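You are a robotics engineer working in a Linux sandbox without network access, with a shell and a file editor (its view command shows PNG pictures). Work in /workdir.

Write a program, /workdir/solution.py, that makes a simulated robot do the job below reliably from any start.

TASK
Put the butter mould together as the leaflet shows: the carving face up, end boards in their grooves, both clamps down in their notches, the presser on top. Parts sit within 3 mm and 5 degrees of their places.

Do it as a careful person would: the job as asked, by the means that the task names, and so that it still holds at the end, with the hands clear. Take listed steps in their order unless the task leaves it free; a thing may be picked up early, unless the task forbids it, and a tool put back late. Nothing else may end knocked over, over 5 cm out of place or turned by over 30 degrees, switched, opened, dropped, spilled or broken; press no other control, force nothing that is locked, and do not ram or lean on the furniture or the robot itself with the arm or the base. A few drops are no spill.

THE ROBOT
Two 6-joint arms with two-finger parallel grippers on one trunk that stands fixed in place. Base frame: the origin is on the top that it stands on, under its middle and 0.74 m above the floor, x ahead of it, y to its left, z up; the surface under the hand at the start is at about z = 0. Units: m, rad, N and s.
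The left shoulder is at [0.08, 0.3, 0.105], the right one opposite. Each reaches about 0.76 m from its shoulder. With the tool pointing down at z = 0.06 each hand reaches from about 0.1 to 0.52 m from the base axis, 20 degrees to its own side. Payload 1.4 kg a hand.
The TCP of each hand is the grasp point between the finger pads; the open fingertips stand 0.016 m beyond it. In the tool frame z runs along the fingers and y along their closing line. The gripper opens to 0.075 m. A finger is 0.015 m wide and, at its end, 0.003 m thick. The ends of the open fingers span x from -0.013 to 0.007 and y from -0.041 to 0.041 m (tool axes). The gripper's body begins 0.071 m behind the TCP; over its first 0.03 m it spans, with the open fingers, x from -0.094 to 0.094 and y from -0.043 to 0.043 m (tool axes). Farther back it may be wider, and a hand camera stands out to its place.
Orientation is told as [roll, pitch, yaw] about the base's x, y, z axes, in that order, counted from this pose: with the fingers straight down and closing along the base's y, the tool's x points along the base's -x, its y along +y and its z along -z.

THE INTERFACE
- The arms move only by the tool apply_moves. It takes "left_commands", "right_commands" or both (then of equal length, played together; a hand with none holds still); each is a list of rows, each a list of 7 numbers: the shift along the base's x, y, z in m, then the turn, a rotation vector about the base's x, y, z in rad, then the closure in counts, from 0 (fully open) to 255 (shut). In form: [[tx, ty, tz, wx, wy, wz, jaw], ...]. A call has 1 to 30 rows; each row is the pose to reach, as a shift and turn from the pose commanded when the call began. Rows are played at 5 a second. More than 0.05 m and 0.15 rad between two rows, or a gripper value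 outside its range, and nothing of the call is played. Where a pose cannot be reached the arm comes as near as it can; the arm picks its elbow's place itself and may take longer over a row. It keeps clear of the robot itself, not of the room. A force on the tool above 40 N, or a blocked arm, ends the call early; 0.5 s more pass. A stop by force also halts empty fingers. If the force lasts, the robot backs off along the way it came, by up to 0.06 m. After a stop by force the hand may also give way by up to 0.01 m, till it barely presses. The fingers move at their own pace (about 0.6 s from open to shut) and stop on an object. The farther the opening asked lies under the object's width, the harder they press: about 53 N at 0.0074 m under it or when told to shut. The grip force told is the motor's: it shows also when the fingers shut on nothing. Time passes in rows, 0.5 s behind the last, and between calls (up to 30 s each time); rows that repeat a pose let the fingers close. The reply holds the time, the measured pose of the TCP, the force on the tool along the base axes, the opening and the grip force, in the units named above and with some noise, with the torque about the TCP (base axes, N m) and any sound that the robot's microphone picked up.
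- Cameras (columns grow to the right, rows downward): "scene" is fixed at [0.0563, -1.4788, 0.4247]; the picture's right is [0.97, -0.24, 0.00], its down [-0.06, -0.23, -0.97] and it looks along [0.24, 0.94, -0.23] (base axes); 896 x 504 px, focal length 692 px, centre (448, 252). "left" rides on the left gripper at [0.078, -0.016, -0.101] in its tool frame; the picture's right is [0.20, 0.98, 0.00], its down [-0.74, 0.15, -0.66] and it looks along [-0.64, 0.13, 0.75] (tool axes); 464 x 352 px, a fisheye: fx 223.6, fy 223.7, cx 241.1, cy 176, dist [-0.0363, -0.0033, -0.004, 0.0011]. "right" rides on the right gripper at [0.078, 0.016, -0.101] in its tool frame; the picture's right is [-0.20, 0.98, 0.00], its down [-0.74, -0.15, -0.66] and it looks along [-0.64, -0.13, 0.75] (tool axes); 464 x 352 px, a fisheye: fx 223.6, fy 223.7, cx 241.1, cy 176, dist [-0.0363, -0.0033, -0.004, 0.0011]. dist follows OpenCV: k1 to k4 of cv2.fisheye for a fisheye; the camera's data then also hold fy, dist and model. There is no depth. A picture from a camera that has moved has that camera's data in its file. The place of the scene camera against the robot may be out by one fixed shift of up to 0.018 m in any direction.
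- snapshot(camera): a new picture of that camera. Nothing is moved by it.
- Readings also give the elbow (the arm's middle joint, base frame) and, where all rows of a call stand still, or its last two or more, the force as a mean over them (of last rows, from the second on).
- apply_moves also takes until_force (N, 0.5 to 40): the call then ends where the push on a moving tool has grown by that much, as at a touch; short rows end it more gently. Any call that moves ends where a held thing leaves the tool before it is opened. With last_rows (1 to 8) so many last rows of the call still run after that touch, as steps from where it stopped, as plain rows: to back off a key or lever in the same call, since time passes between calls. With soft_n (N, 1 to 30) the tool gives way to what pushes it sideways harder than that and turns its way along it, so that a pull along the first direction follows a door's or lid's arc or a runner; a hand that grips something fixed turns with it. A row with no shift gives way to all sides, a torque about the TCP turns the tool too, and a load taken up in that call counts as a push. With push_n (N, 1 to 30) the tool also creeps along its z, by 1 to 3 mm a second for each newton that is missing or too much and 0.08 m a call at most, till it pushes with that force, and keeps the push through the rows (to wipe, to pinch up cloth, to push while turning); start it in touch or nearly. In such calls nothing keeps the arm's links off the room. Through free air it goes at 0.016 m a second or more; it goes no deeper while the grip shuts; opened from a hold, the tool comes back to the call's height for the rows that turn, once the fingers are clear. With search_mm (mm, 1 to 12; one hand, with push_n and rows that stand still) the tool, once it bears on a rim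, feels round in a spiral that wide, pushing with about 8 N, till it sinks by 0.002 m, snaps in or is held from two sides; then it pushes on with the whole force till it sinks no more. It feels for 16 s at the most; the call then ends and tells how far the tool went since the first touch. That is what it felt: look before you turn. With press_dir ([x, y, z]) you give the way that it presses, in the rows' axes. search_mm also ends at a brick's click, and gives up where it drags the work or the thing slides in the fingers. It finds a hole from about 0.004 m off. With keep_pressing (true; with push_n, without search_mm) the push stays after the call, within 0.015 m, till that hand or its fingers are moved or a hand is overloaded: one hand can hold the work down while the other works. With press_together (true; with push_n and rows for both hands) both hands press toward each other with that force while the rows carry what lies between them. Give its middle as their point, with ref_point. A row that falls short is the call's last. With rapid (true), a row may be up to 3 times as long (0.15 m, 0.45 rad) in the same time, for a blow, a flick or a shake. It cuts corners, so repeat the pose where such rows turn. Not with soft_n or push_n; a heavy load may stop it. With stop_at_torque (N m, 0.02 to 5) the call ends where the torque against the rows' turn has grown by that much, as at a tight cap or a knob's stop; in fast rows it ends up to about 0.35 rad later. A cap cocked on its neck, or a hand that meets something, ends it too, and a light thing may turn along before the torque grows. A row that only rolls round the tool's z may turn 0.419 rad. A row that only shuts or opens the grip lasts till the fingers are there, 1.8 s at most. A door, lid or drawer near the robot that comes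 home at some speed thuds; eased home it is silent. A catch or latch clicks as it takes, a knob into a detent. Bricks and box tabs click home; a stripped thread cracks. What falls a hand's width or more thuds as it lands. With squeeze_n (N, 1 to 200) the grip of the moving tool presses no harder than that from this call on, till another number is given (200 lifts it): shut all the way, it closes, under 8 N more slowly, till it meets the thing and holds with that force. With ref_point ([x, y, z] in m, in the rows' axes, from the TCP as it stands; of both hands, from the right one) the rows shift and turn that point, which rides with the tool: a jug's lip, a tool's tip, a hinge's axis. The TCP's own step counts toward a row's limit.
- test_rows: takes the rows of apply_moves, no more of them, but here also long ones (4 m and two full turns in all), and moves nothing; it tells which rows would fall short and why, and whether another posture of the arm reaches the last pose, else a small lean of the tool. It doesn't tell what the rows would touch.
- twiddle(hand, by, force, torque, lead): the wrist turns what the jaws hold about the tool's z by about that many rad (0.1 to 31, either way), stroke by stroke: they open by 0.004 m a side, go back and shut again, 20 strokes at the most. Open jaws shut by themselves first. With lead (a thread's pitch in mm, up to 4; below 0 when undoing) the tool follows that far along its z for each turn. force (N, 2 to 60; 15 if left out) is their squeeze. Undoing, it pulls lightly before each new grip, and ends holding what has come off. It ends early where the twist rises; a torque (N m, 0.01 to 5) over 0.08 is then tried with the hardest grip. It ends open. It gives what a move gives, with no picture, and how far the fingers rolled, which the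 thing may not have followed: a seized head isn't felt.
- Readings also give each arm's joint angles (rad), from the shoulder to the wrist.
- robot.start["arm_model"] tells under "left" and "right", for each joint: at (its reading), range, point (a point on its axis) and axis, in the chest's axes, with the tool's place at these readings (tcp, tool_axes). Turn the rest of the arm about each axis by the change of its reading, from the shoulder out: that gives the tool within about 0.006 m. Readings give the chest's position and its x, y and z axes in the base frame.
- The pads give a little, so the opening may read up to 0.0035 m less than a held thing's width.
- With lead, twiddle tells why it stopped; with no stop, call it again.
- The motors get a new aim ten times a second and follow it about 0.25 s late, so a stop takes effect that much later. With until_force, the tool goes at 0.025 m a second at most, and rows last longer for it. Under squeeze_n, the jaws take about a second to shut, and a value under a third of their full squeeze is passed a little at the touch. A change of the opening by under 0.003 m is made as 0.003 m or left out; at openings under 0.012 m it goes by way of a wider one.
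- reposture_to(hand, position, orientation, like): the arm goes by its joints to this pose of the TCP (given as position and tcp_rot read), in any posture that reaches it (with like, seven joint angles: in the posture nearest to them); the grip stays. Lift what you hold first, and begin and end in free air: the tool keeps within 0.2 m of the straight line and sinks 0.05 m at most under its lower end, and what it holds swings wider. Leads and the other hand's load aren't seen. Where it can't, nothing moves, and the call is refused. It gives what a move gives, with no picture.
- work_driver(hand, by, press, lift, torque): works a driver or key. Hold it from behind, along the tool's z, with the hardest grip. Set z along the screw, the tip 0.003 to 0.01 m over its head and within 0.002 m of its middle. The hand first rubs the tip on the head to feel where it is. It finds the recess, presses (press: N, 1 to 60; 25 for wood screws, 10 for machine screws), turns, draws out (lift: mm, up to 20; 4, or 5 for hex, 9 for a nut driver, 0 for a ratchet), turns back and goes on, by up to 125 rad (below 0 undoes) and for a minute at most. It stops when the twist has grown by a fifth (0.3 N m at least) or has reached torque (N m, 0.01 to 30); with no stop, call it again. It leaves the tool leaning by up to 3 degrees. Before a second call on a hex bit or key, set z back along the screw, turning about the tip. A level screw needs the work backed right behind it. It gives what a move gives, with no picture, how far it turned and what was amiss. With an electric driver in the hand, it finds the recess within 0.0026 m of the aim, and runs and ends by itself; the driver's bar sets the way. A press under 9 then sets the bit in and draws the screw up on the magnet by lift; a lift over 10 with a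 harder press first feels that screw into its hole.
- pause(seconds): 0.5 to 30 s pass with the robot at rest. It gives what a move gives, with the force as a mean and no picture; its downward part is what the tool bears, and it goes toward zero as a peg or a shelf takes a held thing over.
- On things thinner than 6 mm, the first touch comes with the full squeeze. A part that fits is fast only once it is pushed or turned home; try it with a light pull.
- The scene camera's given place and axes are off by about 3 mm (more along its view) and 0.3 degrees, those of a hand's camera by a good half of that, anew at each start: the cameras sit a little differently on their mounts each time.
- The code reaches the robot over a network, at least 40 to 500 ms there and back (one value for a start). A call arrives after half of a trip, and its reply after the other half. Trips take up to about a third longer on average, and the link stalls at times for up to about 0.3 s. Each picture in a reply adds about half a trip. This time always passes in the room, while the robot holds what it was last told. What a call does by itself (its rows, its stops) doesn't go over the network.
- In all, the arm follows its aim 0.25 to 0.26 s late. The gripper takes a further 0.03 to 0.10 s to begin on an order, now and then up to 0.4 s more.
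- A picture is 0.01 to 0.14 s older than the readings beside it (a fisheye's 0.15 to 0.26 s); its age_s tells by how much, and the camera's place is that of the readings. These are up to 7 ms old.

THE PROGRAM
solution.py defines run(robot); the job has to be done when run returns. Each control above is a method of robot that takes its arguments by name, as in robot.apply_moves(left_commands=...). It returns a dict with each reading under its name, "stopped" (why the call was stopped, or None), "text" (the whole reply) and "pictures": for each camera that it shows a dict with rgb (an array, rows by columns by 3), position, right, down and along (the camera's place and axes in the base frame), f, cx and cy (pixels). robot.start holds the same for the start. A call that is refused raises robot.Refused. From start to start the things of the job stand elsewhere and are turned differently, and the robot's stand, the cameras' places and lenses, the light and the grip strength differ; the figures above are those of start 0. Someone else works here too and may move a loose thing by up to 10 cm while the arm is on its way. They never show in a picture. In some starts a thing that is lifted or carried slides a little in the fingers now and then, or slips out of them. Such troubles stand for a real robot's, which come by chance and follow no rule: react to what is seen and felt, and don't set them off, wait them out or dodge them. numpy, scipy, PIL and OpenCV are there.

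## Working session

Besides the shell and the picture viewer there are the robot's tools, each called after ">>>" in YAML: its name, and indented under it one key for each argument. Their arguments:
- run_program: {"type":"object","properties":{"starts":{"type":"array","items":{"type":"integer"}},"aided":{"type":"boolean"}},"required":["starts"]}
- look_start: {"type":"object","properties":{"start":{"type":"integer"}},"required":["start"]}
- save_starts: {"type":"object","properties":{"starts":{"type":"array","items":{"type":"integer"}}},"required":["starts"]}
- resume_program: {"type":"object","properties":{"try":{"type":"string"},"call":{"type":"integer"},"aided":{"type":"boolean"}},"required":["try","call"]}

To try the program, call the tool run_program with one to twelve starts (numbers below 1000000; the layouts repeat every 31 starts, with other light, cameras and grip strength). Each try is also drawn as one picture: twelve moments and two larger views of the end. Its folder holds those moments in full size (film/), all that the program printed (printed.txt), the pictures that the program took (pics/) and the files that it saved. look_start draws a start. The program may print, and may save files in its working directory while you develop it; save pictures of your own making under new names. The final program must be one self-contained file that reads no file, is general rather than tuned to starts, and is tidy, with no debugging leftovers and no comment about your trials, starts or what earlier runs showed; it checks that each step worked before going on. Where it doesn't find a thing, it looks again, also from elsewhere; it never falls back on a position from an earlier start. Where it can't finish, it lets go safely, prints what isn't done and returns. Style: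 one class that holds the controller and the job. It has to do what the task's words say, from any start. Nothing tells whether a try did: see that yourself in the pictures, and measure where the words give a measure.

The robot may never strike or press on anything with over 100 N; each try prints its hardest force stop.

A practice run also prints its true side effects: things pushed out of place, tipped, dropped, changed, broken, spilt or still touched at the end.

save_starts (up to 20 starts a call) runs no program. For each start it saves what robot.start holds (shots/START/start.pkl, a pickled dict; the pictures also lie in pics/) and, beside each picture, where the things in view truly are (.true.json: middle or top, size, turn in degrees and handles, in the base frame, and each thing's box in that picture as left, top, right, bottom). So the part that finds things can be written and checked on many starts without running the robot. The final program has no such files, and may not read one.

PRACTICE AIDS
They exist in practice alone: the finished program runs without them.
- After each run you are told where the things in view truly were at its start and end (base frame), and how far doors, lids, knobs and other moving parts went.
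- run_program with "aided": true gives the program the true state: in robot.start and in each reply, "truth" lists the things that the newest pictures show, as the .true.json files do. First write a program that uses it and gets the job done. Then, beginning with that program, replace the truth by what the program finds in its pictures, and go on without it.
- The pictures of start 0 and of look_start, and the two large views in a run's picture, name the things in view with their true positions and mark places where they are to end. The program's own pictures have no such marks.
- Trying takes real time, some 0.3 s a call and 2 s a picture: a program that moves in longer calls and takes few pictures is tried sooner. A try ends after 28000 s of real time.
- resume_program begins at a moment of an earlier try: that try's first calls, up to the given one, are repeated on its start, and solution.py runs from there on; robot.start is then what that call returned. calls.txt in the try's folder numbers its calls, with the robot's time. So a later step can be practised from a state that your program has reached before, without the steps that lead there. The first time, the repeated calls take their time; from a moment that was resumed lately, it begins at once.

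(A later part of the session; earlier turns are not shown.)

```bash
cd /workdir && cat src/ctl.py src/see.py
```

```text
class ButterMould:
    """The controller of both arms and the job itself. A step that goes wrong raises RuntimeError."""

    def __init__(self, robot):
        self.robot = robot
        self.rng = np.random.default_rng(0)
        self.arms = {}
        for hand in SIGN:
            q, lens = read_joints(robot.start, hand), robot.start["pictures"][hand]
            self.arms[hand] = SimpleNamespace(
                q=q, goal=q, aim=forward(hand, q)[-1], astray=True, bias=np.zeros(6), jaw=0, width=robot.start[hand + "_width"],
                lens=lens, mount=inv(forward(hand, q)[-1]) @ camera_pose(lens), errors=np.zeros(len(ARM_ERRORS)), fix=np.eye(4),
                held=None, grip=None, grasp=None, anchor=None)
        self.sightings, self.stations, self.doubt = [], np.zeros((0, 3)), np.diag(np.tile(ARM_ERRORS, 2) ** 2)
        self.things, self.lookouts, self.scenery = [], [], (np.eye(4), FAR_HALF)
        for kind, holders in LANDMARKS.items():
            mark = self.add(kind)
            for part, place in holders:
                self.add(part, mark, place)
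        self.add("presser")
        self.add("plate")
        self.base, self.base_spot = self.all("base")[0], None
        self.task, self.busy = (self.base, None), None

    # ---- the things on the table

    def add(self, kind, home=None, place=None):
        """Lists a thing. Its home is the landmark that it rests on, and its place there is known if it stands in a holder or seat."""
        self.things.append(SimpleNamespace(number=len(self.things), kind=kind, T=np.eye(4) if place is None else place, home=home, place=place,
                                           seen=False, lost=home is None, station=None, touched=True, sought=0, failures=0, tried=[]))
        return self.things[-1]

    def all(self, kind):
        return [t for t in self.things if t.kind == kind]

    def firm_on(self, mark):
        """The parts that stand in a landmark's holders or seats."""
        return [t for t in self.things if t.home is mark and t.place is not None]

    def holder(self, thing):
        """The hand that holds a thing, if any."""
        return next((hand for hand, arm in self.arms.items() if arm.held is thing), None)

    def move(self, mark, T):
        """Takes a landmark, and all that rests on it, to be elsewhere."""
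        shift = T @ inv(mark.T)
        for t in self.things:
            if t is mark or t.home is mark:
                t.T = shift @ t.T

    def lose(self, thing):
        thing.lost, thing.touched, thing.home, thing.place = True, True, None, None

    def rest(self, thing, T):
        """Notes where a part is seen, on which landmark, and whether it sits in a seat."""
        thing.T, thing.seen, thing.lost = T, True, False
        if thing.place is not None and apart(T, thing.home.T @ thing.place, SHAPES[thing.kind].corners) < 0.004:
            return
        middle = apply(T, [SHAPES[thing.kind].middle]) * (1, 1, 0) + (0, 0, 0.004)
        marks = [m for m in self.things if m.kind in LANDMARKS and m.seen and box_gaps(middle, m.T, SHAPES[m.kind].boxes) < 0]
        thing.home, thing.place = next(iter(marks), None), None
        for seat in np.concatenate(STEPS[thing.kind]):
            if thing.home is self.base and apart(T, self.base.T @ seat, SHAPES[thing.kind].corners) < 0.004:
                thing.place = seat

    # ---- the arms' true geometry

    def tool(self, hand, q=None):
        """The true pose of the tool for joint readings (the latest ones if none are given)."""
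        arm = self.arms[hand]
        q = arm.q if q is None else q
        return arm.fix @ footing(hand, arm.errors) @ forward(hand, q + skew(q, arm.errors))[-1]

    def solve(self, hand, T):
        """The joint readings at which the tool is truly at T."""
        arm = self.arms[hand]
        q = true = joints(hand, inv(arm.fix @ footing(hand, arm.errors)) @ T)
        for _ in range(3):
            q = true - skew(q, arm.errors)
        return q

    def mount(self, hand):
        """The camera's true pose in the tool frame."""
        return self.arms[hand].mount @ twist(self.arms[hand].errors[16:])

    def in_hand(self, hand):
        """The pose of the held part in the tool frame."""
        return self.mount(hand) @ self.arms[hand].grasp

    def carry(self):
        """Brings the poses of held parts up to date."""
        for hand, arm in self.arms.items():
            if arm.held is not None:
                arm.held.T = self.tool(hand) @ self.in_hand(hand)

    def misfits(self, hand, sightings, errors, stations):
        """Twists from the camera poses that were seen to those that arm errors and landmark stations predict."""
        q, seen, at = (np.array([getattr(s, key) for s in sightings]) for key in ("q", "camera", "station"))
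        errors, stations = errors[..., None, :], stations[..., at, :]
        camera = footing(hand, errors) @ forward(hand, q + skew(q, errors))[-1] @ self.arms[hand].mount @ twist(errors[..., 16:])
        return untwist(inv(flat(stations[..., 0], stations[..., 1], 0, stations[..., 2]) @ seen) @ camera)

    def slopes(self, hand, sightings):
        """The misfits of one arm's sightings, and their derivatives by all arm errors and stations."""
        errors, n, step = self.arms[hand].errors, len(ARM_ERRORS), 1e-5
        by_arm = self.misfits(hand, sightings, errors + step * np.eye(n + 1, n, -1), self.stations)
        by_station = self.misfits(hand, sightings, errors, self.stations + step * np.eye(3)[:, None])
        J = np.zeros((len(sightings), 6, 2 * n + self.stations.size))
        first = n * list(SIGN).index(hand)
        J[:, :, first:first + n] = np.moveaxis(by_arm[1:] - by_arm[0], 0, -1) / step
        for i, s in enumerate(sightings):
            J[i, :, 2 * n + 3 * s.station:][:, :3] = (by_station[:, i] - by_arm[0, i]).T / step
        return by_arm[0], J

    def calibrate(self):
        """Fits the errors of both arms and the stations of the landmarks to all sightings."""
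        n, before = len(ARM_ERRORS), self.stations.copy()
        for turn in range(3):
            H = np.diag(np.r_[np.tile(ARM_ERRORS, 2) ** -2.0, np.ones(self.stations.size)])
            g = H @ np.concatenate([arm.errors for arm in self.arms.values()] + [np.zeros(self.stations.size)])
            for hand in SIGN:
                own = [s for s in self.sightings if s.hand == hand]
                if own:
                    misfit, J = self.slopes(hand, own)
                    weight = np.array([s.weight for s in own])
                    misfit, J = (weight @ misfit[..., None])[..., 0], weight @ J
                    trust = 1 / np.sqrt(1 + norm(misfit) ** 2 / 16)
                    if turn == 0 and own[-1] is self.sightings[-1]:
                        trust[-1] = 1
                    misfit, J = (misfit * trust[:, None]).ravel(), (J * trust[:, None, None]).reshape(-1, len(g))
                    H, g = H + J.T @ J, g + J.T @ misfit
            self.doubt = inv(H)
            step = -self.doubt @ g
            for k, arm in enumerate(self.arms.values()):
                arm.errors = arm.errors + step[k * n:(k + 1) * n]
            self.stations = self.stations + step[2 * n:].reshape(-1, 3)
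        for mark in self.things:
            if mark.station is not None:
                (x0, y0, yaw0), (x, y, yaw) = before[mark.station], self.stations[mark.station]
                self.move(mark, flat(x, y, 0, yaw) @ inv(flat(x0, y0, 0, yaw0)) @ mark.T)

    # ---- moving

    def note(self, reply):
        """Takes the readings from a reply, and notices a part that has left the fingers."""
        for hand, arm in self.arms.items():
            arm.q, arm.width = read_joints(reply, hand), reply[hand + "_width"]
        self.carry()
        for hand, arm in self.arms.items():
            if arm.held is not None and arm.width < arm.grip.width - 0.007:
                thing, arm.held = arm.held, None
                thing.T = flat(*thing.T[:2, 3], 0, yaw_of(thing.T))
                self.lose(thing)
                raise RuntimeError(f"the {thing.kind} slipped out of the {hand} hand")

    def take_over(self, hand):
        """Commands an arm to where it is believed to be commanded, so that its commanded pose is known."""
        arm = self.arms[hand]
        angles = Rotation.from_matrix((arm.aim @ TOOL_DOWN)[:3, :3]).as_euler("xyz")
        arm.astray = False
        self.note(self.robot.reposture_to(hand=hand, position=arm.aim[:3, 3].tolist(), orientation=angles.tolist()))

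    def play(self, hand, way, opening=None):
        """Sends the arm through joint readings, adding rows where a step would be too long."""
        arm = self.arms[hand]
        if opening is not None:
            arm.jaw = float(np.clip(255 * (1 - opening / FULL_OPEN), 0, 255))
        way, poses = np.array(way) + arm.bias, []
        for q0, q1 in zip([joints(hand, arm.aim), *way], way):
            fine = forward(hand, np.linspace(q0, q1, 9))[-1]
            pace = max(norm(np.diff(fine[:, :3, 3], axis=0)).max() / 0.035, norm(untwist(inv(fine[:-1]) @ fine[1:])[:, 3:]).max() / 0.125)
            poses += list(forward(hand, np.linspace(q0, q1, int(8 * pace) + 2)[1:])[-1])
        poses = np.array(poses)
        while len(poses):
            turns = untwist(poses[:30] @ inv(arm.aim))[:, 3:]
            count = int(np.argmax(np.r_[norm(turns) > 1.7, True]))
            rows = np.c_[poses[:count, :3, 3] - arm.aim[:3, 3], turns[:count], [arm.jaw] * count]
            reply = self.robot.apply_moves(**{hand + "_commands": rows.tolist()})
            arm.aim, poses = poses[count - 1], poses[count:]
            arm.astray |= any("out of reach" in key for key in reply)
            if reply["stopped"]:
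                arm.aim, arm.bias, arm.astray = forward(hand, read_joints(reply, hand))[-1], np.zeros(6), True
            arm.goal = joints(hand, arm.aim) - arm.bias
            self.note(reply)
            if reply["stopped"]:
                raise RuntimeError(f"the {hand} arm was stopped: {reply['stopped']}")

    def line(self, hand, T, step=0.01):
        """Joint readings on the straight way from the tool's goal to T."""
        A = self.tool(hand, self.arms[hand].goal)
        return list(self.solve(hand, between(A, T, int(apart(A, T, 0.06 * np.eye(3)) / step) + 1)))

    @staticmethod
    def shake(q, count=10, first=2.2, last=0.6):
        """A tremble about joint readings, or along a way of them, which frees the joints from their friction."""
        return list(q + (np.linspace(first, last, count) * (-1) ** np.arange(count))[:, None] * FRICTION)

    def off(self, hand, T):
        """How far the underside of the held part, or else a fingertip, is from where it would be with the tool at T."""
        held = self.arms[hand].held
        points = [(0, y, FINGERTIP) for y in (-0.02, 0.02)] if held is None else apply(self.in_hand(hand), SHAPES[held.kind].corners[::2])
        return apart(self.tool(hand), T, points)

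    def settle(self, hand, T, within, rounds):
        """Brings the tool to T in free air, learning by how much the arm has to be sent beyond it."""
        arm = self.arms[hand]
        way, q = self.line(hand, T), self.solve(hand, T)
        for _ in range(rounds):
            self.play(hand, way + self.shake(q) + [q, q])
            arm.bias, way = np.clip(arm.bias + 0.5 * (q - arm.q), -0.03, 0.03), []
            if self.off(hand, T) < within:
                break

    # ---- keeping clear

    def balls(self, hand, q):
        """Centres and radii of balls that cover a hand and what it holds, and, as the last ten, its arm."""
        arm = self.arms[hand]
        centres, radii = hand_balls(hand, arm.width)
        if arm.held is not None:
            skin = apply(self.in_hand(hand), SHAPES[arm.held.kind].skin)
            centres, radii = np.r_[centres, skin], np.r_[radii, np.zeros(len(skin))]
        frames = [arm.fix @ footing(hand, arm.errors) @ F for F in forward(hand, q + skew(q, arm.errors))]
        links = [np.linspace(frames[k][..., :3, 3], frames[k + 1][..., :3, 3], 5, axis=-2) for k in (1, 2)]
        return np.concatenate([apply(frames[-1], centres)] + links, -2), np.r_[radii, [0.048] * 10]

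    def room(self, centres, radii, without=None, floor=0.0, fixtures=FIXTURES):
        """The clearance, up to 5 cm, of sets of balls from the table and from all that stands on it."""
        things = [(t.T, SHAPES[t.kind].boxes) for t in self.things if t.seen and t is not without and not self.holder(t)]
        radii = np.broadcast_to(radii, centres.shape[:-1])
        gap = np.minimum(centres[..., 2] - radii - floor, 0.05)
        for T, boxes in [(np.eye(4), box[None]) for box in fixtures] + [self.scenery] + things:
            bounds = np.stack([boxes[..., 0].min(0), boxes[..., 1].max(0)], -1)[None]
            near = box_gaps(centres, T, bounds) - radii < gap
            gap[near] = np.minimum(gap[near], box_gaps(centres[near], T, boxes) - radii[near])
        return gap.min(-1)

    def gaps(self, hand, q):
        """The clearance of an arm on its travels, at each of some joint readings."""
        centres, radii = self.balls(hand, q)
        others, sizes = self.balls(OTHER[hand], self.arms[OTHER[hand]].q)
        between_arms = (cdist(centres.reshape(-1, 3), others) - sizes).min(1).reshape(len(q), -1) - radii
        return np.minimum(self.room(centres[:, :-10], radii[:-10], floor=TRAVEL_HEIGHT - 0.045), between_arms.min(1))

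    def ascent(self, hand, q):
        """Joint readings on the way straight up from q to travelling height; the tool leans where the arm runs out of reach."""
        T = raised(self.tool(hand, q), np.arange(0, 0.2, 0.015))[:, None]
        leans = np.linspace(0, 0.9, 31)
        leaned = pose(turn=np.outer(leans, (np.sin(q[0]), -np.cos(q[0]), 0))) @ T
        leaned[..., :3, 3] = T[..., :3, 3]
        ways = self.solve(hand, leaned)
        way = ways[np.arange(len(ways)), np.argmax(np.minimum(margin(ways), 0.03) - 0.01 * leans, 1)]
        way[0] = q
        centres, radii = self.balls(hand, way)
        lowest = (centres[..., 2] - radii)[:, :-10].min(1)
        return list(way[:np.argmax(np.minimum(lowest, TRAVEL_HEIGHT)) + 1])

    def route(self, hand, start, goal):
        """Waypoints, if any are needed, of a clear way between two sets of joint readings."""
        levers = np.array([0.35, 0.35, 0.3, 0.25, 0.2, 0.12])
        nodes, known = np.array([start, goal]), {}
        ends = self.gaps(hand, nodes)

        def clear(i, j, wanted):
            if (i, j) not in known:
                q = np.linspace(nodes[i], nodes[j], int(norm((nodes[i] - nodes[j]) * levers) / 0.015) + 2)
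                asked = np.minimum(wanted, (ends[:, None] - 0.003 + 0.15 * norm((q - nodes[:2, None]) * levers)).min(0))
                known[i, j] = (self.gaps(hand, q) >= asked).all()
            return known[i, j]

        if clear(0, 1, 0.03):
            return []
        for wanted, spread in product((0.03, 0.01), (0.12, 0.25, 0.5)):
< truncated lines 276-330 >
...e known, as bodies that hide others in a picture."""
        arm = self.arms[view["hand"]]
        return [dict(kind=t.kind, T=arm.grasp if t is arm.held else t.T, held=t is arm.held, hides=True)
                for t in self.things if t.seen and not t.lost and t not in without]

    def camera_freedom(self, hand, C, mark, T):
        """One-sigma twists by which a camera may be off against a landmark at T."""
        spread = np.diag(np.r_[[0.001] * 3, [0.004] * 3] ** 2)
        if len(self.stations):
            x, y, yaw = self.stations[mark.station or 0]
            J = self.slopes(hand, [SimpleNamespace(q=self.arms[hand].q, camera=inv(flat(x, y, 0, yaw)) @ C, station=mark.station or 0)])[1][0]
            J[:, 2 * len(ARM_ERRORS):] *= mark.station is not None
            spread += J @ self.doubt @ J.T
        else:
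            spread += np.diag(np.r_[[0.015] * 3, [0.05] * 3] ** 2)
        if mark.touched:
            moved = freedom(*FLAT, inv(C) @ T)
            spread += moved @ moved.T
        return np.linalg.cholesky(spread)

    def fit_camera(self, view, mark, T, parts):
        """Fits the camera to a landmark at T and to parts that stand firm on it."""
        hand = view["hand"]
        C = inv(self.arms[hand].fix) @ self.tool(hand) @ self.mount(hand)
        free = self.camera_freedom(hand, C, mark, T)
        slack = freedom(*(IN_SEAT if mark is self.base else IN_HOLDER))
        bodies = [dict(kind=mark.kind, T=T)] + [dict(kind=t.kind, T=T @ t.place, free=slack) for t in parts]
        result = fit(dict(view, C=C), bodies + self.screens(view, [mark] + self.firm_on(mark)), free)
        self.saw(view, bodies, result, "camera")
        return result and dict(result, spread=free @ result["cov"][:6, :6] @ free.T)

    def locate(self, view, mark):
        """Places the camera against a landmark and calibrates by that; True if it matched, None if too little of it shows."""
        hand, arm, parts, odd = view["hand"], self.arms[view["hand"]], self.firm_on(mark), []
        while True:
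            result = self.fit_camera(view, mark, mark.T, parts)
            if result is None:
                return None
            match, cover = result["match"][:len(parts) + 1], result["cover"][:len(parts) + 1]
            worst = np.argmin(np.where(cover > 8, match, 1))
            if worst == 0 or match[worst] > 0.6 or cover[worst] <= 8:
                break
            odd.append(parts.pop(worst - 1))
        if cover.sum() < 20 or match @ cover < 0.73 * cover.sum():
            return False if cover.sum() > 30 else None
        for t, T in zip(parts, result["T"][1:]):
            t.T, t.seen = T, True
        if mark.touched or norm(result["u"][:6]) > 5:
            mark.station, mark.touched = len(self.stations), False
            self.stations = np.r_[self.stations, [(*mark.T[:2, 3], yaw_of(mark.T))]]
        floor = freedom([0.0003] * 3, [0.1] * 3, inv(self.mount(hand)))
        seen, weight = inv(mark.T) @ result["C"], inv(np.linalg.cholesky(4 * result["spread"] + floor @ floor.T))
        self.sightings.append(SimpleNamespace(hand=hand, q=arm.q, camera=seen, station=mark.station, weight=weight))
        self.calibrate()
        view["C"] = mark.T @ seen
        arm.fix = view["C"] @ inv(self.tool(hand) @ self.mount(hand)) @ arm.fix
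        self.carry()
        for t in odd:
            if not (mark is self.base and LOCKS.get(t.kind) in [part.kind for part in parts]):
                self.check(view, t)
        return True

    def refit(self, view, thing, T, slacks, frame=np.eye(4), spin=0.0):
        """Fits one part, starting from T; a wider slack counts only where it fits clearly better."""
        best = SimpleNamespace(T=T, match=0.0, cover=0.0, score=-np.inf, slack=None)
        for slack in slacks:
            body = dict(kind=thing.kind, T=T, free=np.c_[freedom(*slack, frame), freedom((0, 0, 0), (0, 0, spin))])
            result = fit(view, [body] + self.screens(view, [thing]), tries=150, rivals=5)
            self.saw(view, [body], result, "part")
            if result and (best.slack is None or (result["score"] > best.score + 2.5 and result["match"][0] > np.clip(best.match + 0.15, 0.72, 0.85))):
                best = SimpleNamespace(T=result["T"][0], match=result["match"][0], cover=result["cover"][0], score=result["score"], slack=slack)
        return best

    def check(self, view, thing):
        """Measures a standing part; True if it matched. One that should show well and does not is lost."""
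        found = self.refit(view, thing, thing.T, (AT_REST, LOOSE))
        evidence = found.cover / (1 if thing.place is None else 1.7)
        if found.match > 0.7 and (found.cover if found.slack is AT_REST else evidence) > 6:
            self.rest(thing, self.face_up(view, thing, found.T))
            return True
        if found.match < 0.5 and evidence > 15:
            self.lose(thing)
        return False

    def face_up(self, view, thing, T):
        """The pose of a part, turned over if it is the plate and the face that shows belies it."""
        if thing.kind != "plate":
            return T
        shape, P = SHAPES["plate"], inv(view["C"]) @ T
        eye = inv(P)[:3, 3] - shape.middle
        if abs(eye[2]) < 0.5 * norm(eye):
            return T
        x, y = np.meshgrid(np.linspace(0.032, 0.048, 12), np.linspace(-0.009, 0.009, 12))
        spreads = []
        for end in (1, -1):
            uv = project(view["pic"], apply(P, np.stack([end * x, y, np.full(x.shape, shape.size[2] * (eye[2] > 0))], -1))).astype(np.float32)
            if cv2.remap(view["mask"], uv, None, cv2.INTER_NEAREST).all():
                light = np.log(cv2.remap(view["image"], uv, None, cv2.INTER_LINEAR).sum(-1) + 10)
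                spreads.append((light - light.mean(1, keepdims=True)).std())
        self.trace(f"  carving {np.round(spreads, 3)} eye {eye}")
        if spreads and (np.mean(spreads) > 0.035) != (eye[2] > 0):
            return T @ pose(2 * shape.middle, (np.pi, 0, 0))
        return T

    def check_grasp(self, view):
        """Measures where the held part sits in the fingers, in which it may have slid."""
        hand, arm = view["hand"], self.arms[view["hand"]]
        pads = inv(self.mount(hand) @ arm.anchor) @ pose((0, 0, FINGERTIP - arm.grip.depth / 2))
        found = self.refit(view, arm.held, view["C"] @ arm.anchor, (IN_HAND, SLID), pads, PARTS[arm.held.kind].spin)
        if found.match > 0.6:
            arm.grasp = inv(view["C"]) @ found.T
        if found.slack is SLID:
            self.trace(f"  slid {untwist(inv(arm.anchor) @ arm.grasp) * np.r_[[1000] * 3, [57.3] * 3]}")
            arm.anchor = arm.grasp
        self.carry()

    def look(self, hand, thing):
        """Measures a thing, and what the hand holds, in a new picture."""
        arm, view, self.busy = self.arms[hand], self.snap(hand), hand
        if arm.held is not None:
            self.check_grasp(view)
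        if self.holder(thing) == OTHER[hand]:
            found = self.refit(view, thing, thing.T, (AT_REST, LOOSE))
            if found.match < 0.7:
                raise RuntimeError(f"the {thing.kind} is not seen in the other hand")
            arm.fix = thing.T @ inv(found.T) @ arm.fix
        elif thing is not arm.held:
            mark = thing if thing.kind in LANDMARKS else thing.home
            located = mark is not None and self.locate(view, mark)
            if thing.lost or not (located if thing is mark else self.check(view, thing)):
                if thing.place is None or located or thing.failures:
                    self.lose(thing)
                else:
                    self.lose(mark)
                raise RuntimeError(f"the {thing.kind} is not where it was")

    # ---- finding things

    def viewpoint(self, hand, spot):
        """Joint readings, high over the table and unlike earlier ones, from which the camera sees the land around a spot best."""
        arm = self.arms[hand]
        land = np.array([(*(spot + step), 0) for step in product(np.linspace(-0.2, 0.2, 7), repeat=2) if np.hypot(*step) < 0.22])
        q = self.rng.uniform((-1.4, -0.8, 0.9, 0.3, 0.6, -1.9), (1.4, 0.9, 2.6, 1.35, 2.54, 1.9), (60000, 6))
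        T = self.tool(hand, q)
        C = T @ self.mount(hand)
        fit_for = (T[:, 2, 3] > 0.2) & (np.abs(T[:, 0, 3] - 0.25) < 0.12) & (C[:, 2, 2] < -0.2)
        q, C = q[fit_for], C[fit_for]
        mask = view_mask(arm.lens, self.mount(hand), arm.width)
        local = apply(inv(C), land)
        uv = np.round(project(arm.lens, local)).astype(int).clip(0, np.array(mask.shape[::-1]) - 1)
        grain = norm(local) ** 2 / C[:, 2, 3, None] / arm.lens["f"]
        score = (mask[uv[..., 1], uv[..., 0]] * np.minimum(1, 0.0015 / grain)).mean(1) - 0.02 * np.abs(q - arm.q).max(1)
        for earlier in self.lookouts[-8:]:
            score -= 0.2 * np.exp(-(norm(C[:, :3, 3] - earlier[:3]) / 0.1) ** 2 - (norm(spot - earlier[3:]) / 0.1) ** 2)
        best = np.argsort(-score)[:100]
        best = best[np.argmax(np.minimum(self.gaps(hand, q[best]), 0.035))]
        self.lookouts.append(np.r_[C[best, :3, 3], spot])
        return q[best]

    def discover_landmark(self, view, clue, mark, spot):
        """Looks for a lost landmark in a picture, with the parts in its holders or seats."""
        turns = flat(0, 0, 0, np.radians((0, 180) if mark is self.base else (0, 90, 180, 270)))
        guesses = [T @ turn for T in search(view, clue, mark.kind, spot, self.rng) for turn in turns] + [mark.T] * mark.seen
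        parts, best, chosen = self.firm_on(mark), 25.0, None
        for T in guesses:
            result = self.fit_camera(view, mark, T, parts)
            if result and result["match"][0] > (0.55 if parts else 0.75) and result["score"] > max(best, 0.25 * result["cover"].sum()):
                shown = (result["match"] > 0.7) & (result["cover"] > 8)
                self.trace(f"  {mark.kind}? {result['match'][:len(parts) + 1]} {result['cover'][:len(parts) + 1]} score {result['score']:.0f}")
                if shown[1:].sum() >= len(parts) / 2 and tint(view, clue, SHAPES[mark.kind], inv(result["C"]) @ T).mean() > 0.1:
                    best, chosen = result["score"], T
        if chosen is not None:
            self.move(mark, chosen)
            if self.locate(view, mark):
                if mark.kind == "tray" and not mark.seen:
                    self.scenery = (mark.T, BESIDE_TRAY)
                mark.seen, mark.lost = True, False

    def discover_part(self, view, clue, thing, spot):
        """Looks for a lost part in a picture; the longer it has been sought, the less clearly it has to show."""
        shape, strict = SHAPES[thing.kind], max(1 - 0.1 * thing.sought, 0.5)
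        flips = pose(shape.middle) @ pose(turn=np.pi * np.eye(4, 3, -1)) @ pose(-shape.middle)
        guesses = [T @ flip for T in search(view, clue, thing.kind, spot, self.rng) for flip in flips[:4 if thing.kind == "side" else 1]]
        fits = [self.refit(dict(view, mask=clue["mask"]), thing, T, [LOOSE]) for T in guesses + [thing.T] * thing.seen]
        for found in sorted(fits, key=lambda found: -found.score):
            colour = tint(view, clue, shape, inv(view["C"]) @ found.T).mean()
            room = self.room(apply(found.T, shape.skin), 0.0, thing, fixtures=())
            doubt = 3 * max(norm(found.T[:2, 3] - self.last_spot(thing)) - 0.2, 0) + 0.4 * (colour < 0.15)
            needed = (strict + doubt) * max(10, 0.45 * found.cover)
            self.trace(f"  {thing.kind}? match {found.match:.2f} cover {found.cover:.0f} score {found.score:.0f} colour {colour:.2f} room {room * 1000:.0f}")
            if found.match > 0.75 and found.score > needed and colour > -0.1 and -0.01 < room < 0.02:
                turned = thing.kind in ("end", "plate") and found.T[2, 2] < 0
                thing.sought = 0
                return self.rest(thing, self.face_up(view, thing, found.T @ flips[int(turned)]))
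        thing.sought += thing.seen

    def last_spot(self, thing):
        """Where a thing was last seen; a part that was never seen is expected on the tray."""
        return (thing if thing.seen else self.all("tray")[0]).T[:2, 3]

    def missing(self):
        """The lost things that the job needs."""
        return [t for t in self.things if t.lost and (t.kind in PARTS or self.firm_on(t))]

    def survey(self, spot, hand=None):
        """Looks at the table around a spot from high up: with the hand asked for if the spot is not too far for it."""
        if hand is None or SIGN[hand] * spot[1] < -0.2:
            hand = "left" if spot[1] > 0.05 else "right"
        self.park(OTHER[hand])
        if self.arms[hand].held is None:
            self.arms[hand].jaw = 0
        self.travel(hand, self.viewpoint(hand, np.array(spot)))
        self.study(self.snap(hand), spot)

    def study(self, view, spot):
        """Checks what is known around a spot in a picture, and seeks what is missing."""
        distance = {t.number: norm(t.T[:2, 3] - spot) for t in self.things}
        near = [t for t in self.things if t.seen and not t.lost and not self.holder(t) and distance[t.number] < 0.3]
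        for mark in sorted((t for t in near if t.kind in LANDMARKS), key=lambda t: -distance[t.number]):
            if self.locate(view, mark) is False and distance[mark.number] < 0.15:
                self.lose(mark)
        for thing in near:
            if thing.kind not in LANDMARKS and thing.place is None and distance[thing.number] < 0.2:
                self.check(view, thing)
        for kind in (*LANDMARKS, "presser", "side", "plate", "clamp", "end"):
            for thing in self.missing():
                if thing.kind == kind and (kind in LANDMARKS or thing.seen or self.all("tray")[0].seen):
                    discover = self.discover_landmark if kind in LANDMARKS else self.discover_part
                    discover(view, clues(view, self.screens(view)), thing, spot)
                    self.trace(f"{'no' if thing.lost else 'FOUND'} {thing.kind} {untwist(thing.T) * np.r_[[1000] * 3, [57.3] * 3]}")

    def find(self):
        """Seeks the missing things where they were last seen, first with the hand at work, then all over the table; and so again."""
        for spread in (0.0, 0.04, 0.08):
            for thing in self.missing():
                for aside, hand in ((0.0, self.busy), (0.05, None)):
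                    if thing.lost and (thing.seen or thing.kind not in LANDMARKS and self.all("tray")[0].seen):
                        self.survey(self.last_spot(thing) + aside * self.rng.normal(size=2), hand)
            for spot in OUTLOOKS:
                if self.missing():
                    self.survey(spot + spread * self.rng.normal(size=2))
        for thing in self.missing():
            print(f"The {thing.kind} is not found.")
            thing.failures += PATIENCE // 2

    def saw(self, view, bodies, result, what):
        pass

    def trace(self, text, hand=None, T=None):
        pass
```

```bash
cd /workdir && cat src/kin.py src/model.py
```

```text
"""Puts the butter mould together: print plate, sides, end boards, clamps, presser.

The hand cameras find every part by fitting its edges, and the same fits calibrate the soft arms.
Lengths are in metres and angles in radians unless said otherwise; poses are 4 x 4 matrices.
"""
from itertools import product, takewhile
from types import SimpleNamespace

import cv2
import numpy as np
from scipy.spatial.distance import cdist
from scipy.spatial.transform import Rotation

SIGN = {"left": 1.0, "right": -1.0}
OTHER = {"left": "right", "right": "left"}
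JOINT_LOW = np.array([-2.58, -1.535, 0.035, -1.535, 0.035, -2.059])
JOINT_HIGH = np.array([2.58, 2.059, 3.054, 1.535, 3.106, 2.059])
FRICTION = np.radians([0.2, 0.65, 0.5, 0.38, 0.22, 0.33])
TOOL_DOWN = np.diag([-1.0, 1.0, -1.0, 1.0])
TRAVEL_HEIGHT = 0.11
FULL_OPEN = 0.075
FINGERTIP = 0.016
PATIENCE = 10
# Spread of an arm's errors: foot (shift, turn), joint zeros, sag under gravity, camera mount (shift, turn).
ARM_ERRORS = np.r_[[0.012] * 3, [0.02] * 3, [0.045] * 6, [0.008] * 4, [0.0018] * 3, [0.005] * 3]


def pose(shift=(0, 0, 0), turn=(0, 0, 0)):
    """Poses from shifts and rotation vectors."""
    shift, turn = np.broadcast_arrays(np.asarray(shift, float), np.asarray(turn, float))
    T = np.zeros(shift.shape[:-1] + (4, 4))
    T[..., :3, :3] = Rotation.from_rotvec(turn.reshape(-1, 3).copy()).as_matrix().reshape(turn.shape + (3,))
    T[..., :3, 3], T[..., 3, 3] = shift, 1
    return T


def twist(t):
    return pose(t[..., :3], t[..., 3:])


def untwist(T):
    turn = Rotation.from_matrix(T[..., :3, :3].reshape(-1, 3, 3)).as_rotvec().reshape(T.shape[:-2] + (3,))
    return np.concatenate([T[..., :3, 3], turn], -1)


def flat(x, y, z, yaw):
    return pose(np.stack(np.broadcast_arrays(x, y, z), -1), np.multiply.outer(yaw, (0, 0, 1)))


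def raised(T, height):
    return pose(np.multiply.outer(height, (0, 0, 1))) @ T


def inv(T):
    return np.linalg.inv(T)


def apply(T, points):
    return np.asarray(points) @ T[..., :3, :3].swapaxes(-1, -2) + T[..., None, :3, 3]


def yaw_of(T):
    return np.arctan2(T[1, 0], T[0, 0])


def norm(v):
    return np.linalg.norm(v, axis=-1)


def between(A, B, count):
    """Poses on the straight way from A (left out) to B."""
    t = np.arange(1, count + 1)[:, None] / count
    T = pose(turn=t * untwist(B @ inv(A))[3:]) @ A
    T[:, :3, 3] = A[:3, 3] * (1 - t) + B[:3, 3] * t
    return T


def apart(A, B, points):
    """How far the farthest of some points moves from pose A to pose B."""
    return norm(apply(A, points) - apply(B, points)).max(-1)


def forward(hand, q):
    """The frames of the six joints (turn, shoulder, elbow, pitch, swing, roll) and, last, of the tool."""
    links = ((0.06, 0.3 * SIGN[hand], 0.105), (0.02, 0, 0), (0, 0, 0.264), (-0.06, 0, 0.245), (0, 0, 0.074), (0, 0, 0))
    axes = np.array([(0, 0, 1), (0, 1, 0), (0, 1, 0), (0, 1, 0), (-1, 0, 0), (0, 0, 1)])
    steps = pose(links, (q - (0, 0, 0, 0, np.pi / 2, 0))[..., None] * axes)
    frames = [steps[..., 0, :, :]]
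    for k in range(1, 6):
        frames.append(frames[-1] @ steps[..., k, :, :])
    return frames + [frames[-1] @ pose((0.044, 0, 0.1663))]


def joints(hand, T):
    """Joint angles for tool poses; out of reach, the elbow is straight."""
    x, z = T[..., :3, 0], T[..., :3, 2]
    w = T[..., :3, 3] - 0.044 * x - 0.1663 * z - (0.06, 0.3 * SIGN[hand], 0.105)
    turn = np.arctan2(w[..., 1], w[..., 0])
    c, s = np.cos(turn), np.sin(turn)
    swing = np.arcsin(np.clip(z[..., 1] * c - z[..., 0] * s, -1, 1))
    phi = np.arctan2(z[..., 0] * c + z[..., 1] * s, z[..., 2]) % (2 * np.pi)
    r = np.hypot(w[..., 0], w[..., 1]) - 0.02 - 0.074 * np.sin(phi)
    h = w[..., 2] - 0.074 * np.cos(phi)
    upper, fore = 0.264, np.hypot(0.06, 0.245)
    bend = np.arccos(np.clip((r * r + h * h - upper ** 2 - fore ** 2) / (2 * upper * fore), -1, 1))
    shoulder = np.arctan2(r, h) - np.arctan2(fore * np.sin(bend), upper + fore * np.cos(bend))
    elbow = bend + np.arctan2(0.06, 0.245)
    x0 = np.stack([c * np.cos(phi), s * np.cos(phi), -np.sin(phi)], -1)
    roll = np.arctan2((np.cross(x0, x) * z).sum(-1), (x0 * x).sum(-1))
    return np.stack([turn, shoulder, elbow, phi - shoulder - elbow, np.pi / 2 + swing, roll], -1)


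def margin(q):
    """How far joint angles stay from their limits and from a stretched arm."""
    return np.minimum(np.minimum(q - JOINT_LOW, JOINT_HIGH - q).min(-1), (q[..., 2] - 0.5) * 0.5)


def strain(q):
    """The cost of joint angles: it grows near their limits, and steeply beyond them."""
    return np.maximum(0.25 - margin(q), 0) + 10 * np.maximum(0.03 - margin(q), 0)


def skew(q, errors):
    """What the joints of an arm with these errors truly add to their readings q."""
    upper = 0.264 * np.sin(q[..., 1])
    fore = 0.252 * np.sin(q[..., 1] + q[..., 2] - 0.24)
    phi = q[..., 1:4].sum(-1)
    wrist = np.sin(phi) * (0.074 + 0.05 * np.sin(q[..., 4]))
    loads = (27 * upper + 16 * fore + 11 * wrist, 16 * fore + 11 * wrist, 11 * wrist, 0.55 * np.cos(q[..., 4]) * np.cos(phi))
    sag = np.stack(loads, -1) * errors[..., 12:16]
    return errors[..., 6:12] + np.pad(sag, [(0, 0)] * (sag.ndim - 1) + [(1, 1)])


def footing(hand, errors):
    """How an arm with these errors is displaced as a whole."""
    foot = pose((0.06, 0.3 * SIGN[hand], 0))
    return foot @ twist(errors[..., :6]) @ inv(foot)


def read_joints(reply, hand):
    """The joint angles in a reply, averaged with those that its tool pose implies."""
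    T = pose(reply[hand + "_position"], Rotation.from_euler("xyz", reply[hand + "_tcp_rot"]).as_rotvec()) @ TOOL_DOWN
    s = SIGN[hand]
    q = np.array(reply[hand + "_joint angles"])[[0, 1, 3, 4, 5, 6]] * (-s, 1, 1, 1, s, -s) + (0, 0, 0, 0, np.pi / 2 * (1 - s), 0)
    implied = joints(hand, T)
    return (q + implied) / 2 if np.abs(q - implied).max() < 0.01 else q


def box_gaps(points, T, boxes):
    """Distances from points to the nearest of some boxes in the frame T; below zero inside one."""
    out = np.abs(apply(inv(T), points)[..., None, :] - boxes.mean(-1)) - (boxes[..., 1] - boxes[..., 0]) / 2
    return (norm(np.maximum(out, 0)) + np.minimum(out.max(-1), 0)).min(-1)


def first_hit(origins, directions, boxes):
    """How far rays go till they meet one of some boxes."""
    directions = np.where(np.abs(directions) < 1e-9, 1e-9, directions)
    ends = (boxes - origins[..., None, :, None]) / directions[..., None, :, None]
    enter = np.minimum(ends[..., 0], ends[..., 1]).max(-1)
    leave = np.maximum(ends[..., 0], ends[..., 1]).min(-1)
    return np.where((enter < leave) & (enter > 0), enter, np.inf).min(-1)


def cramp(room):
    """The cost of a clearance: it grows below 4 mm, and steeply where things would overlap."""
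    return 10 * np.maximum(0.004 - room, 0) + 200 * np.maximum(-0.002 - room, 0)


def hand_balls(hand, width):
    """Centres and radii of balls that cover a gripper, in its tool frame: points on the fingers, then the body."""
    ribs = (((6, 0, 16), (6, 0, -65)), ((6, 3, 16), (6, 27, -65)), ((-9, 1.5, 16), (-55, 3, -42)), ((-2, 3, 16), (-25, 14, -55)))
    finger = np.concatenate([np.linspace((*a, 0), (*b, 0), 8) for a, b in ribs])
    body = [(x, y, -92, 26) for x in (-68, -20) for y in (-22, 22)]
    body += [(30, 0, -100, 25), (72, -16 * SIGN[hand], -108, 30), (-44, 0, -130, 48), (-44, 0, -180, 48)]
    balls = np.concatenate([finger, finger * (1, -1, 1, 1), body]) / 1000
    opens = np.repeat([(0, 0.5, 0), (0, -0.5, 0), (0, 0, 0)], (len(finger), len(finger), len(body)), 0)
    return balls[:, :3] + np.multiply.outer(width, opens), balls[:, 3]


def pieces(edges, size):
    """The middles and half spans (m) of pieces of about a size into which edges (mm) are cut."""
    mid, half = [], []
    for p, q in edges:
        length = norm(q - p)
        n = max(1, round(length / size))
        for i in range(n):
            mid.append(p + (q - p) * (i + 0.5) / n)
            half.append((q - p) / length * max(length / n / 2 - 1.2, 0.6))
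    return np.array(mid) / 1000, np.array(half) / 1000


def solid(blocks, cuts=(), colour="wood", plain=(), piece=9.0):
    """A shape made of blocks less cuts (x0, x1, y0, y1, z0, z1 in mm): its boxes, its edges and points in and on it.

    Plain blocks take room but show no edges to fit.
    """
    blocks = np.array(blocks, float).reshape(-1, 3, 2)
    cuts = np.array(cuts, float).reshape(-1, 3, 2)
    grid = [np.unique(np.concatenate([blocks, cuts])[:, a]) for a in range(3)]
    cells = np.stack(np.meshgrid(*[(g[1:] + g[:-1]) / 2 for g in grid], indexing="ij"), -1)

    def inside(bs):
        return ((cells[..., None, :] > bs[:, :, 0]) & (cells[..., None, :] < bs[:, :, 1])).all(-1).any(-1)

    full = inside(blocks) & ~inside(cuts)
    boxes, left = list(np.array(plain, float).reshape(-1, 3, 2)), full.copy()
    while left.any():
        span = [[i, i + 1] for i in np.argwhere(left)[0]]
        for a, (end, step) in product(range(3), ((1, 1), (0, -1))):
            while 0 <= span[a][end] + step <= full.shape[a]:
                span[a][end] += step
                if not full[tuple(slice(*s) for s in span)].all():
                    span[a][end] -= step
                    break
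        left[tuple(slice(*s) for s in span)] = False
        boxes.append(np.array([grid[a][span[a]] for a in range(3)]))
    edges = []
    for a in range(3):
        b, c = [k for k in range(3) if k != a]
        f = np.pad(full, 1).transpose(a, b, c).astype(int)
        sharp = (f[:, 1:, 1:] + f[:, :-1, 1:] + f[:, 1:, :-1] + f[:, :-1, :-1]) % 2
        for j, k in np.argwhere(sharp.any(0)):
            for i0, i1 in np.flatnonzero(np.diff(sharp[:, j, k])).reshape(-1, 2):
                e = np.zeros((2, 3))
                e[:, a], e[:, b], e[:, c] = grid[a][[i0, i1]], grid[b][j], grid[c][k]
                edges.append(e)
    boxes, low, high = np.array(boxes) / 1000, blocks[..., 0].min(0) / 1000, blocks[..., 1].max(0) / 1000
    mid, half = pieces(edges, piece)
    core = np.random.default_rng(0).uniform(low + 0.002, high - 0.002, (200, 3))
    skin = np.concatenate([np.array(edges).reshape(-1, 3) / 1000, mid])
    skin = skin[np.unique(np.round(skin / 0.012 + 0.01), axis=0, return_index=True)[1]]
    long_mid, long_half = pieces([e for e in edges if norm(e[1] - e[0]) > 25], 160 * (high - low).max())
    eyes = (low + high) / 2 + 0.3 * SPHERE[:, None]
    return SimpleNamespace(
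        boxes=boxes, colour=colour, tone=-1.0 if colour == "grey" else 1.0, middle=(low + high) / 2, size=high - low, corners=np.array(list(product(*zip(low, high)))),
        skin=skin, core=core[box_gaps(core, np.eye(4), boxes) < 0][:24], mid=mid, half=half,
        long_mid=long_mid, long_half=long_half, shown=first_hit(eyes, long_mid - eyes, boxes) > 0.998)


def centred(lx, ly, z0, z1, x=0.0, y=0.0):
    return (x - lx / 2, x + lx / 2, y - ly / 2, y + ly / 2, z0, z1)


def handling(pinch, depths, come, leave, entries=(), hover=0.004, aside=0.0, spin=0.0):
    """How a part is handled.

    The fingertips go to one of the depths on the block that is pinched (mm); they come and leave that much wider than it.
    The entries are the heights over its seat at which it has to find an opening. It comes down aside of its seat by
    so much, and is lined up at the hover height over each entry. A round knob may spin (degrees) between the pads.
    """
    return SimpleNamespace(pinch=pinch, depths=depths, come=come, leave=leave, entries=entries, hover=hover, aside=aside, spin=spin)


HALF_TURN = flat(0, 0, 0, np.pi)
CUBE = pose(turn=Rotation.create_group("O").as_rotvec())
SPHERE = Rotation.create_group("I").apply((0.28, 0.16, 0.947))
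SHAPES = dict(
    base=solid([centred(220, 124, 1, 22)], [centred(181.2, 14, 12, 22, y=y) for y in (34.6, -34.6)], plain=[centred(60, 20, 22, 28)]),
    plate=solid([centred(109, 55, 0, 16)]),
    side=solid([centred(180, 13, 0, 68)],
               [centred(11, 10, 0, 68, x, 6.5) for x in (60.1, -60.1)] + [centred(13, 13, 60, 68, x) for x in (78.2, -78.2)]),
    end=solid([centred(65, 10, 0, 58)]),
    clamp=solid([centred(105, 12, 0, 52)], [centred(83.4, 12, 0, 31.5)], colour="dark"),
    presser=solid([centred(108, 53, 0, 20), centred(132, 82, 12, 20)], plain=[centred(24, 24, 20, 60)]),
    rack=solid([centred(270, 280, 0, 8)], colour="grey", piece=20.0,
               plain=[centred(104, 24, 8, 17, y=y) for y in (-95, -25)] + [centred(44, 21, 8, 17, x, 55) for x in (-58, 58)]),
    tray=solid([centred(270, 280, 0, 8)], colour="grey", piece=20.0, plain=[centred(14, 23, 8, 15, x, -100) for x in (-113, -19, 19, 113)]))

# The things that lie flat on the table and serve to calibrate the arms, each with the parts that stand in its holders.
LANDMARKS = dict(
    rack=[("side", flat(0, y, 0.008, np.pi)) for y in (-0.095, -0.025)] + [("end", flat(x, 0.055, 0.008, 0)) for x in (0.058, -0.058)],
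    tray=[("clamp", flat(x, -0.1, 0.008, 0)) for x in (0.066, -0.066)],
    base=[])
# The leaflet's steps: each part and its seats in the base's frame, each seat with the ways round that the part may sit.
STEPS = dict(
    plate=[flat(0, 0, 0.022, np.radians([0, 180]))],
    side=[flat(0, -0.0346, 0.012, np.radians([0])), flat(0, 0.0346, 0.012, np.radians([180]))],
    end=[flat(x, 0, 0.022, np.radians([90, -90])) for x in (0.0601, -0.0601)],
    clamp=[flat(x, 0, 0.042, np.radians([90, -90])) for x in (0.0782, -0.0782)],
    presser=[flat(0, 0, 0.068, np.radians([0, 180]))])
# A part has to be in its seat once this later one is.
LOCKS = dict(plate="end", side="clamp", end="presser")
PARTS = dict(
    base=handling(centred(60, 55.2, 12, 22), depths=(0.008,), come=0.011, leave=0.010),
    plate=handling(centred(109, 55, 0, 16), depths=(0.030,), come=0.014, leave=0.014, entries=(0.007,)),
    side=handling(centred(180, 13, 0, 68), depths=(0.036,), come=0.023, leave=0.017, entries=(0.010,), aside=0.005),
    end=handling(centred(65, 10, 0, 58), depths=(0.034, 0.026), come=0.024, leave=0.018, entries=(0.058,)),
    clamp=handling(centred(105, 12, 30.5, 52), depths=(0.020,), come=0.022, leave=0.007, entries=(0.038, 0.008)),
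    presser=handling(centred(132, 82, 0, 20), depths=(0.026,), come=0.028, leave=0.028, entries=(0.012,), hover=0.009, spin=3.0))
KNOB = (0, 0.027, 0.04)
# Where a part is offered to an opening, try after try: shifts along and across it.
OFFERS = ((0, 0), (0, 0), (0.002, 0), (-0.002, 0), (0, 0.0015), (0, -0.0015), (0.004, 0), (-0.004, 0))

# Boxes to keep clear of: the robot's trunk and its arms' feet; in the tray's frame, the leaflet behind it and
# the cloth at its side; and, as long as the tray is not found, the far half of the table.
FIXTURES = np.array([(-100, 55, -60, 60, 0, 600), (10, 110, 250, 350, 0, 150), (10, 110, -350, -250, 0, 150)]).reshape(-1, 3, 2) / 1000
BESIDE_TRAY = np.array([(-150, 300, 148 + 25 * k, 400, 0, 45 * (k + 1)) for k in range(6)]
                       + [(165 + 25 * k, 400, -190, 80, 0, 42 * (k + 1)) for k in range(3)]).reshape(-1, 3, 2) / 1000
FAR_HALF = np.array([(430 + 25 * k, 1000, -1000, 1000, 0, 45 * (k + 1)) for k in range(6)]).reshape(-1, 3, 2) / 1000
# The places that the cameras look at, one after the other, to cover the table within reach.
OUTLOOKS = ((0.33, 0.22), (0.33, -0.44), (0.28, -0.13), (0.35, 0.55))

# How far a thing may be from where it is believed to be: one-sigma shifts, and turns in degrees, in its own frame
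# or, if it is held, in the tool's.
LOOSE = ((0.005, 0.005, 0.004), (3, 3, 3))
FLAT = ((0.004, 0.004, 0), (0, 0, 2))
IN_HOLDER = ((0.0015, 0.0005, 0.0002), (1, 0.2, 0.5))
IN_SEAT = ((0.0005, 0.0005, 0.0003), (0.8, 0.2, 0.3))
AT_REST = ((0.001, 0.001, 0.001), (1, 1, 0.5))
IN_HAND = ((0.0007, 0.0012, 0.0007), (0.5, 0.5, 0.5))
SLID = ((0.004, 0.001, 0.007), (0.5, 4, 0.5))


def way_in(grips):
    """Tool poses in a part's frame at some grips, halfway to them and well before them."""
    return pose(np.multiply.outer((0, 0.5, 1), grips.way * (grips.depth + 0.015)[..., None])) @ grips.tool


def grips_on(kind):
    """All ways to pinch a part, in its own frame.

    Each has the tool's pose, the way along which the hand comes, its depth, width and opening, a cost, and whether it
    holds the part from the top and clear of the parts that are seated before it, as its own seat needs it.
    """
    part, shape = PARTS[kind], SHAPES[kind]
    box = np.reshape(part.pinch, (3, 2)) / 1000
    holds = [(pose(box.mean(1)) @ turn, np.diff(box)[:, 0] @ np.abs(turn[:3, :3]), turn[2, 2] > 0.9 and abs(turn[1, 1]) > 0.9) for turn in CUBE]
    if kind == "presser":
        holds += [(flat(0, 0, 0.04, yaw), KNOB, True) for yaw in np.radians(range(0, 360, 30))]
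    found = []
    for frame, (length, width, height), top in holds:
        openings = np.unique(np.minimum(width + np.array([part.come, 0.008]), FULL_OPEN))
        shifts, tilts = np.unique(np.arange(-2, 3) * 0.14 * length), np.radians(np.arange(-30, 41, 5))
        for shift, tilt, opening, wanted in product(shifts, tilts, openings[openings > width + 0.005], part.depths[:None if top else 1]):
            depth = min(wanted, height - 0.0015 - 0.008 * abs(tilt))
            tool = frame @ pose((shift, 0, height / 2 - depth), (0, -tilt, 0)) @ TOOL_DOWN @ pose((0, 0, -FINGERTIP))
            cost = 0.15 * abs(tilt) + 2.5 * abs(shift) + 20 * max(0.011 - opening + width, 0) + 6 * (part.depths[0] - wanted)
            found.append((tool, frame[:3, 2], depth, width, opening, cost, top))
    fields = [("tool", float, (4, 4)), ("way", float, 3)] + [(name, float) for name in ("depth", "width", "opening", "cost")] + [("top", bool)]
    grips = np.rec.array(found, dtype=fields)
    centres, radii = hand_balls("left", grips.opening)
    free = (box_gaps(apply(way_in(grips), centres), np.eye(4), shape.boxes) - 1.1 * radii).min((0, 2)) > 0.002
    pads = apply(grips.tool, np.multiply.outer(grips.width / 2 - 0.002, [(0, 1, 0), (0, -1, 0)]) + (0, 0, FINGERTIP - 0.004))
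    grips = grips[free & (box_gaps(pads, np.eye(4), shape.boxes).max(1) < 0.002)]
    for earlier in takewhile(lambda other: kind in STEPS and other != kind, STEPS):
        fingers = apply(STEPS[kind][0][0] @ grips.tool, hand_balls("left", grips.width)[0][:, radii == 0])
        gap = np.min([box_gaps(fingers, seat[0], SHAPES[earlier].boxes) for seat in STEPS[earlier]], (0, 2))
        grips.cost += grips.top * 20 * np.clip(0.004 - gap, 0, 0.003)
        grips.top &= gap > 0.001
    return grips


GRIPS = {kind: grips_on(kind) for kind in PARTS}
```

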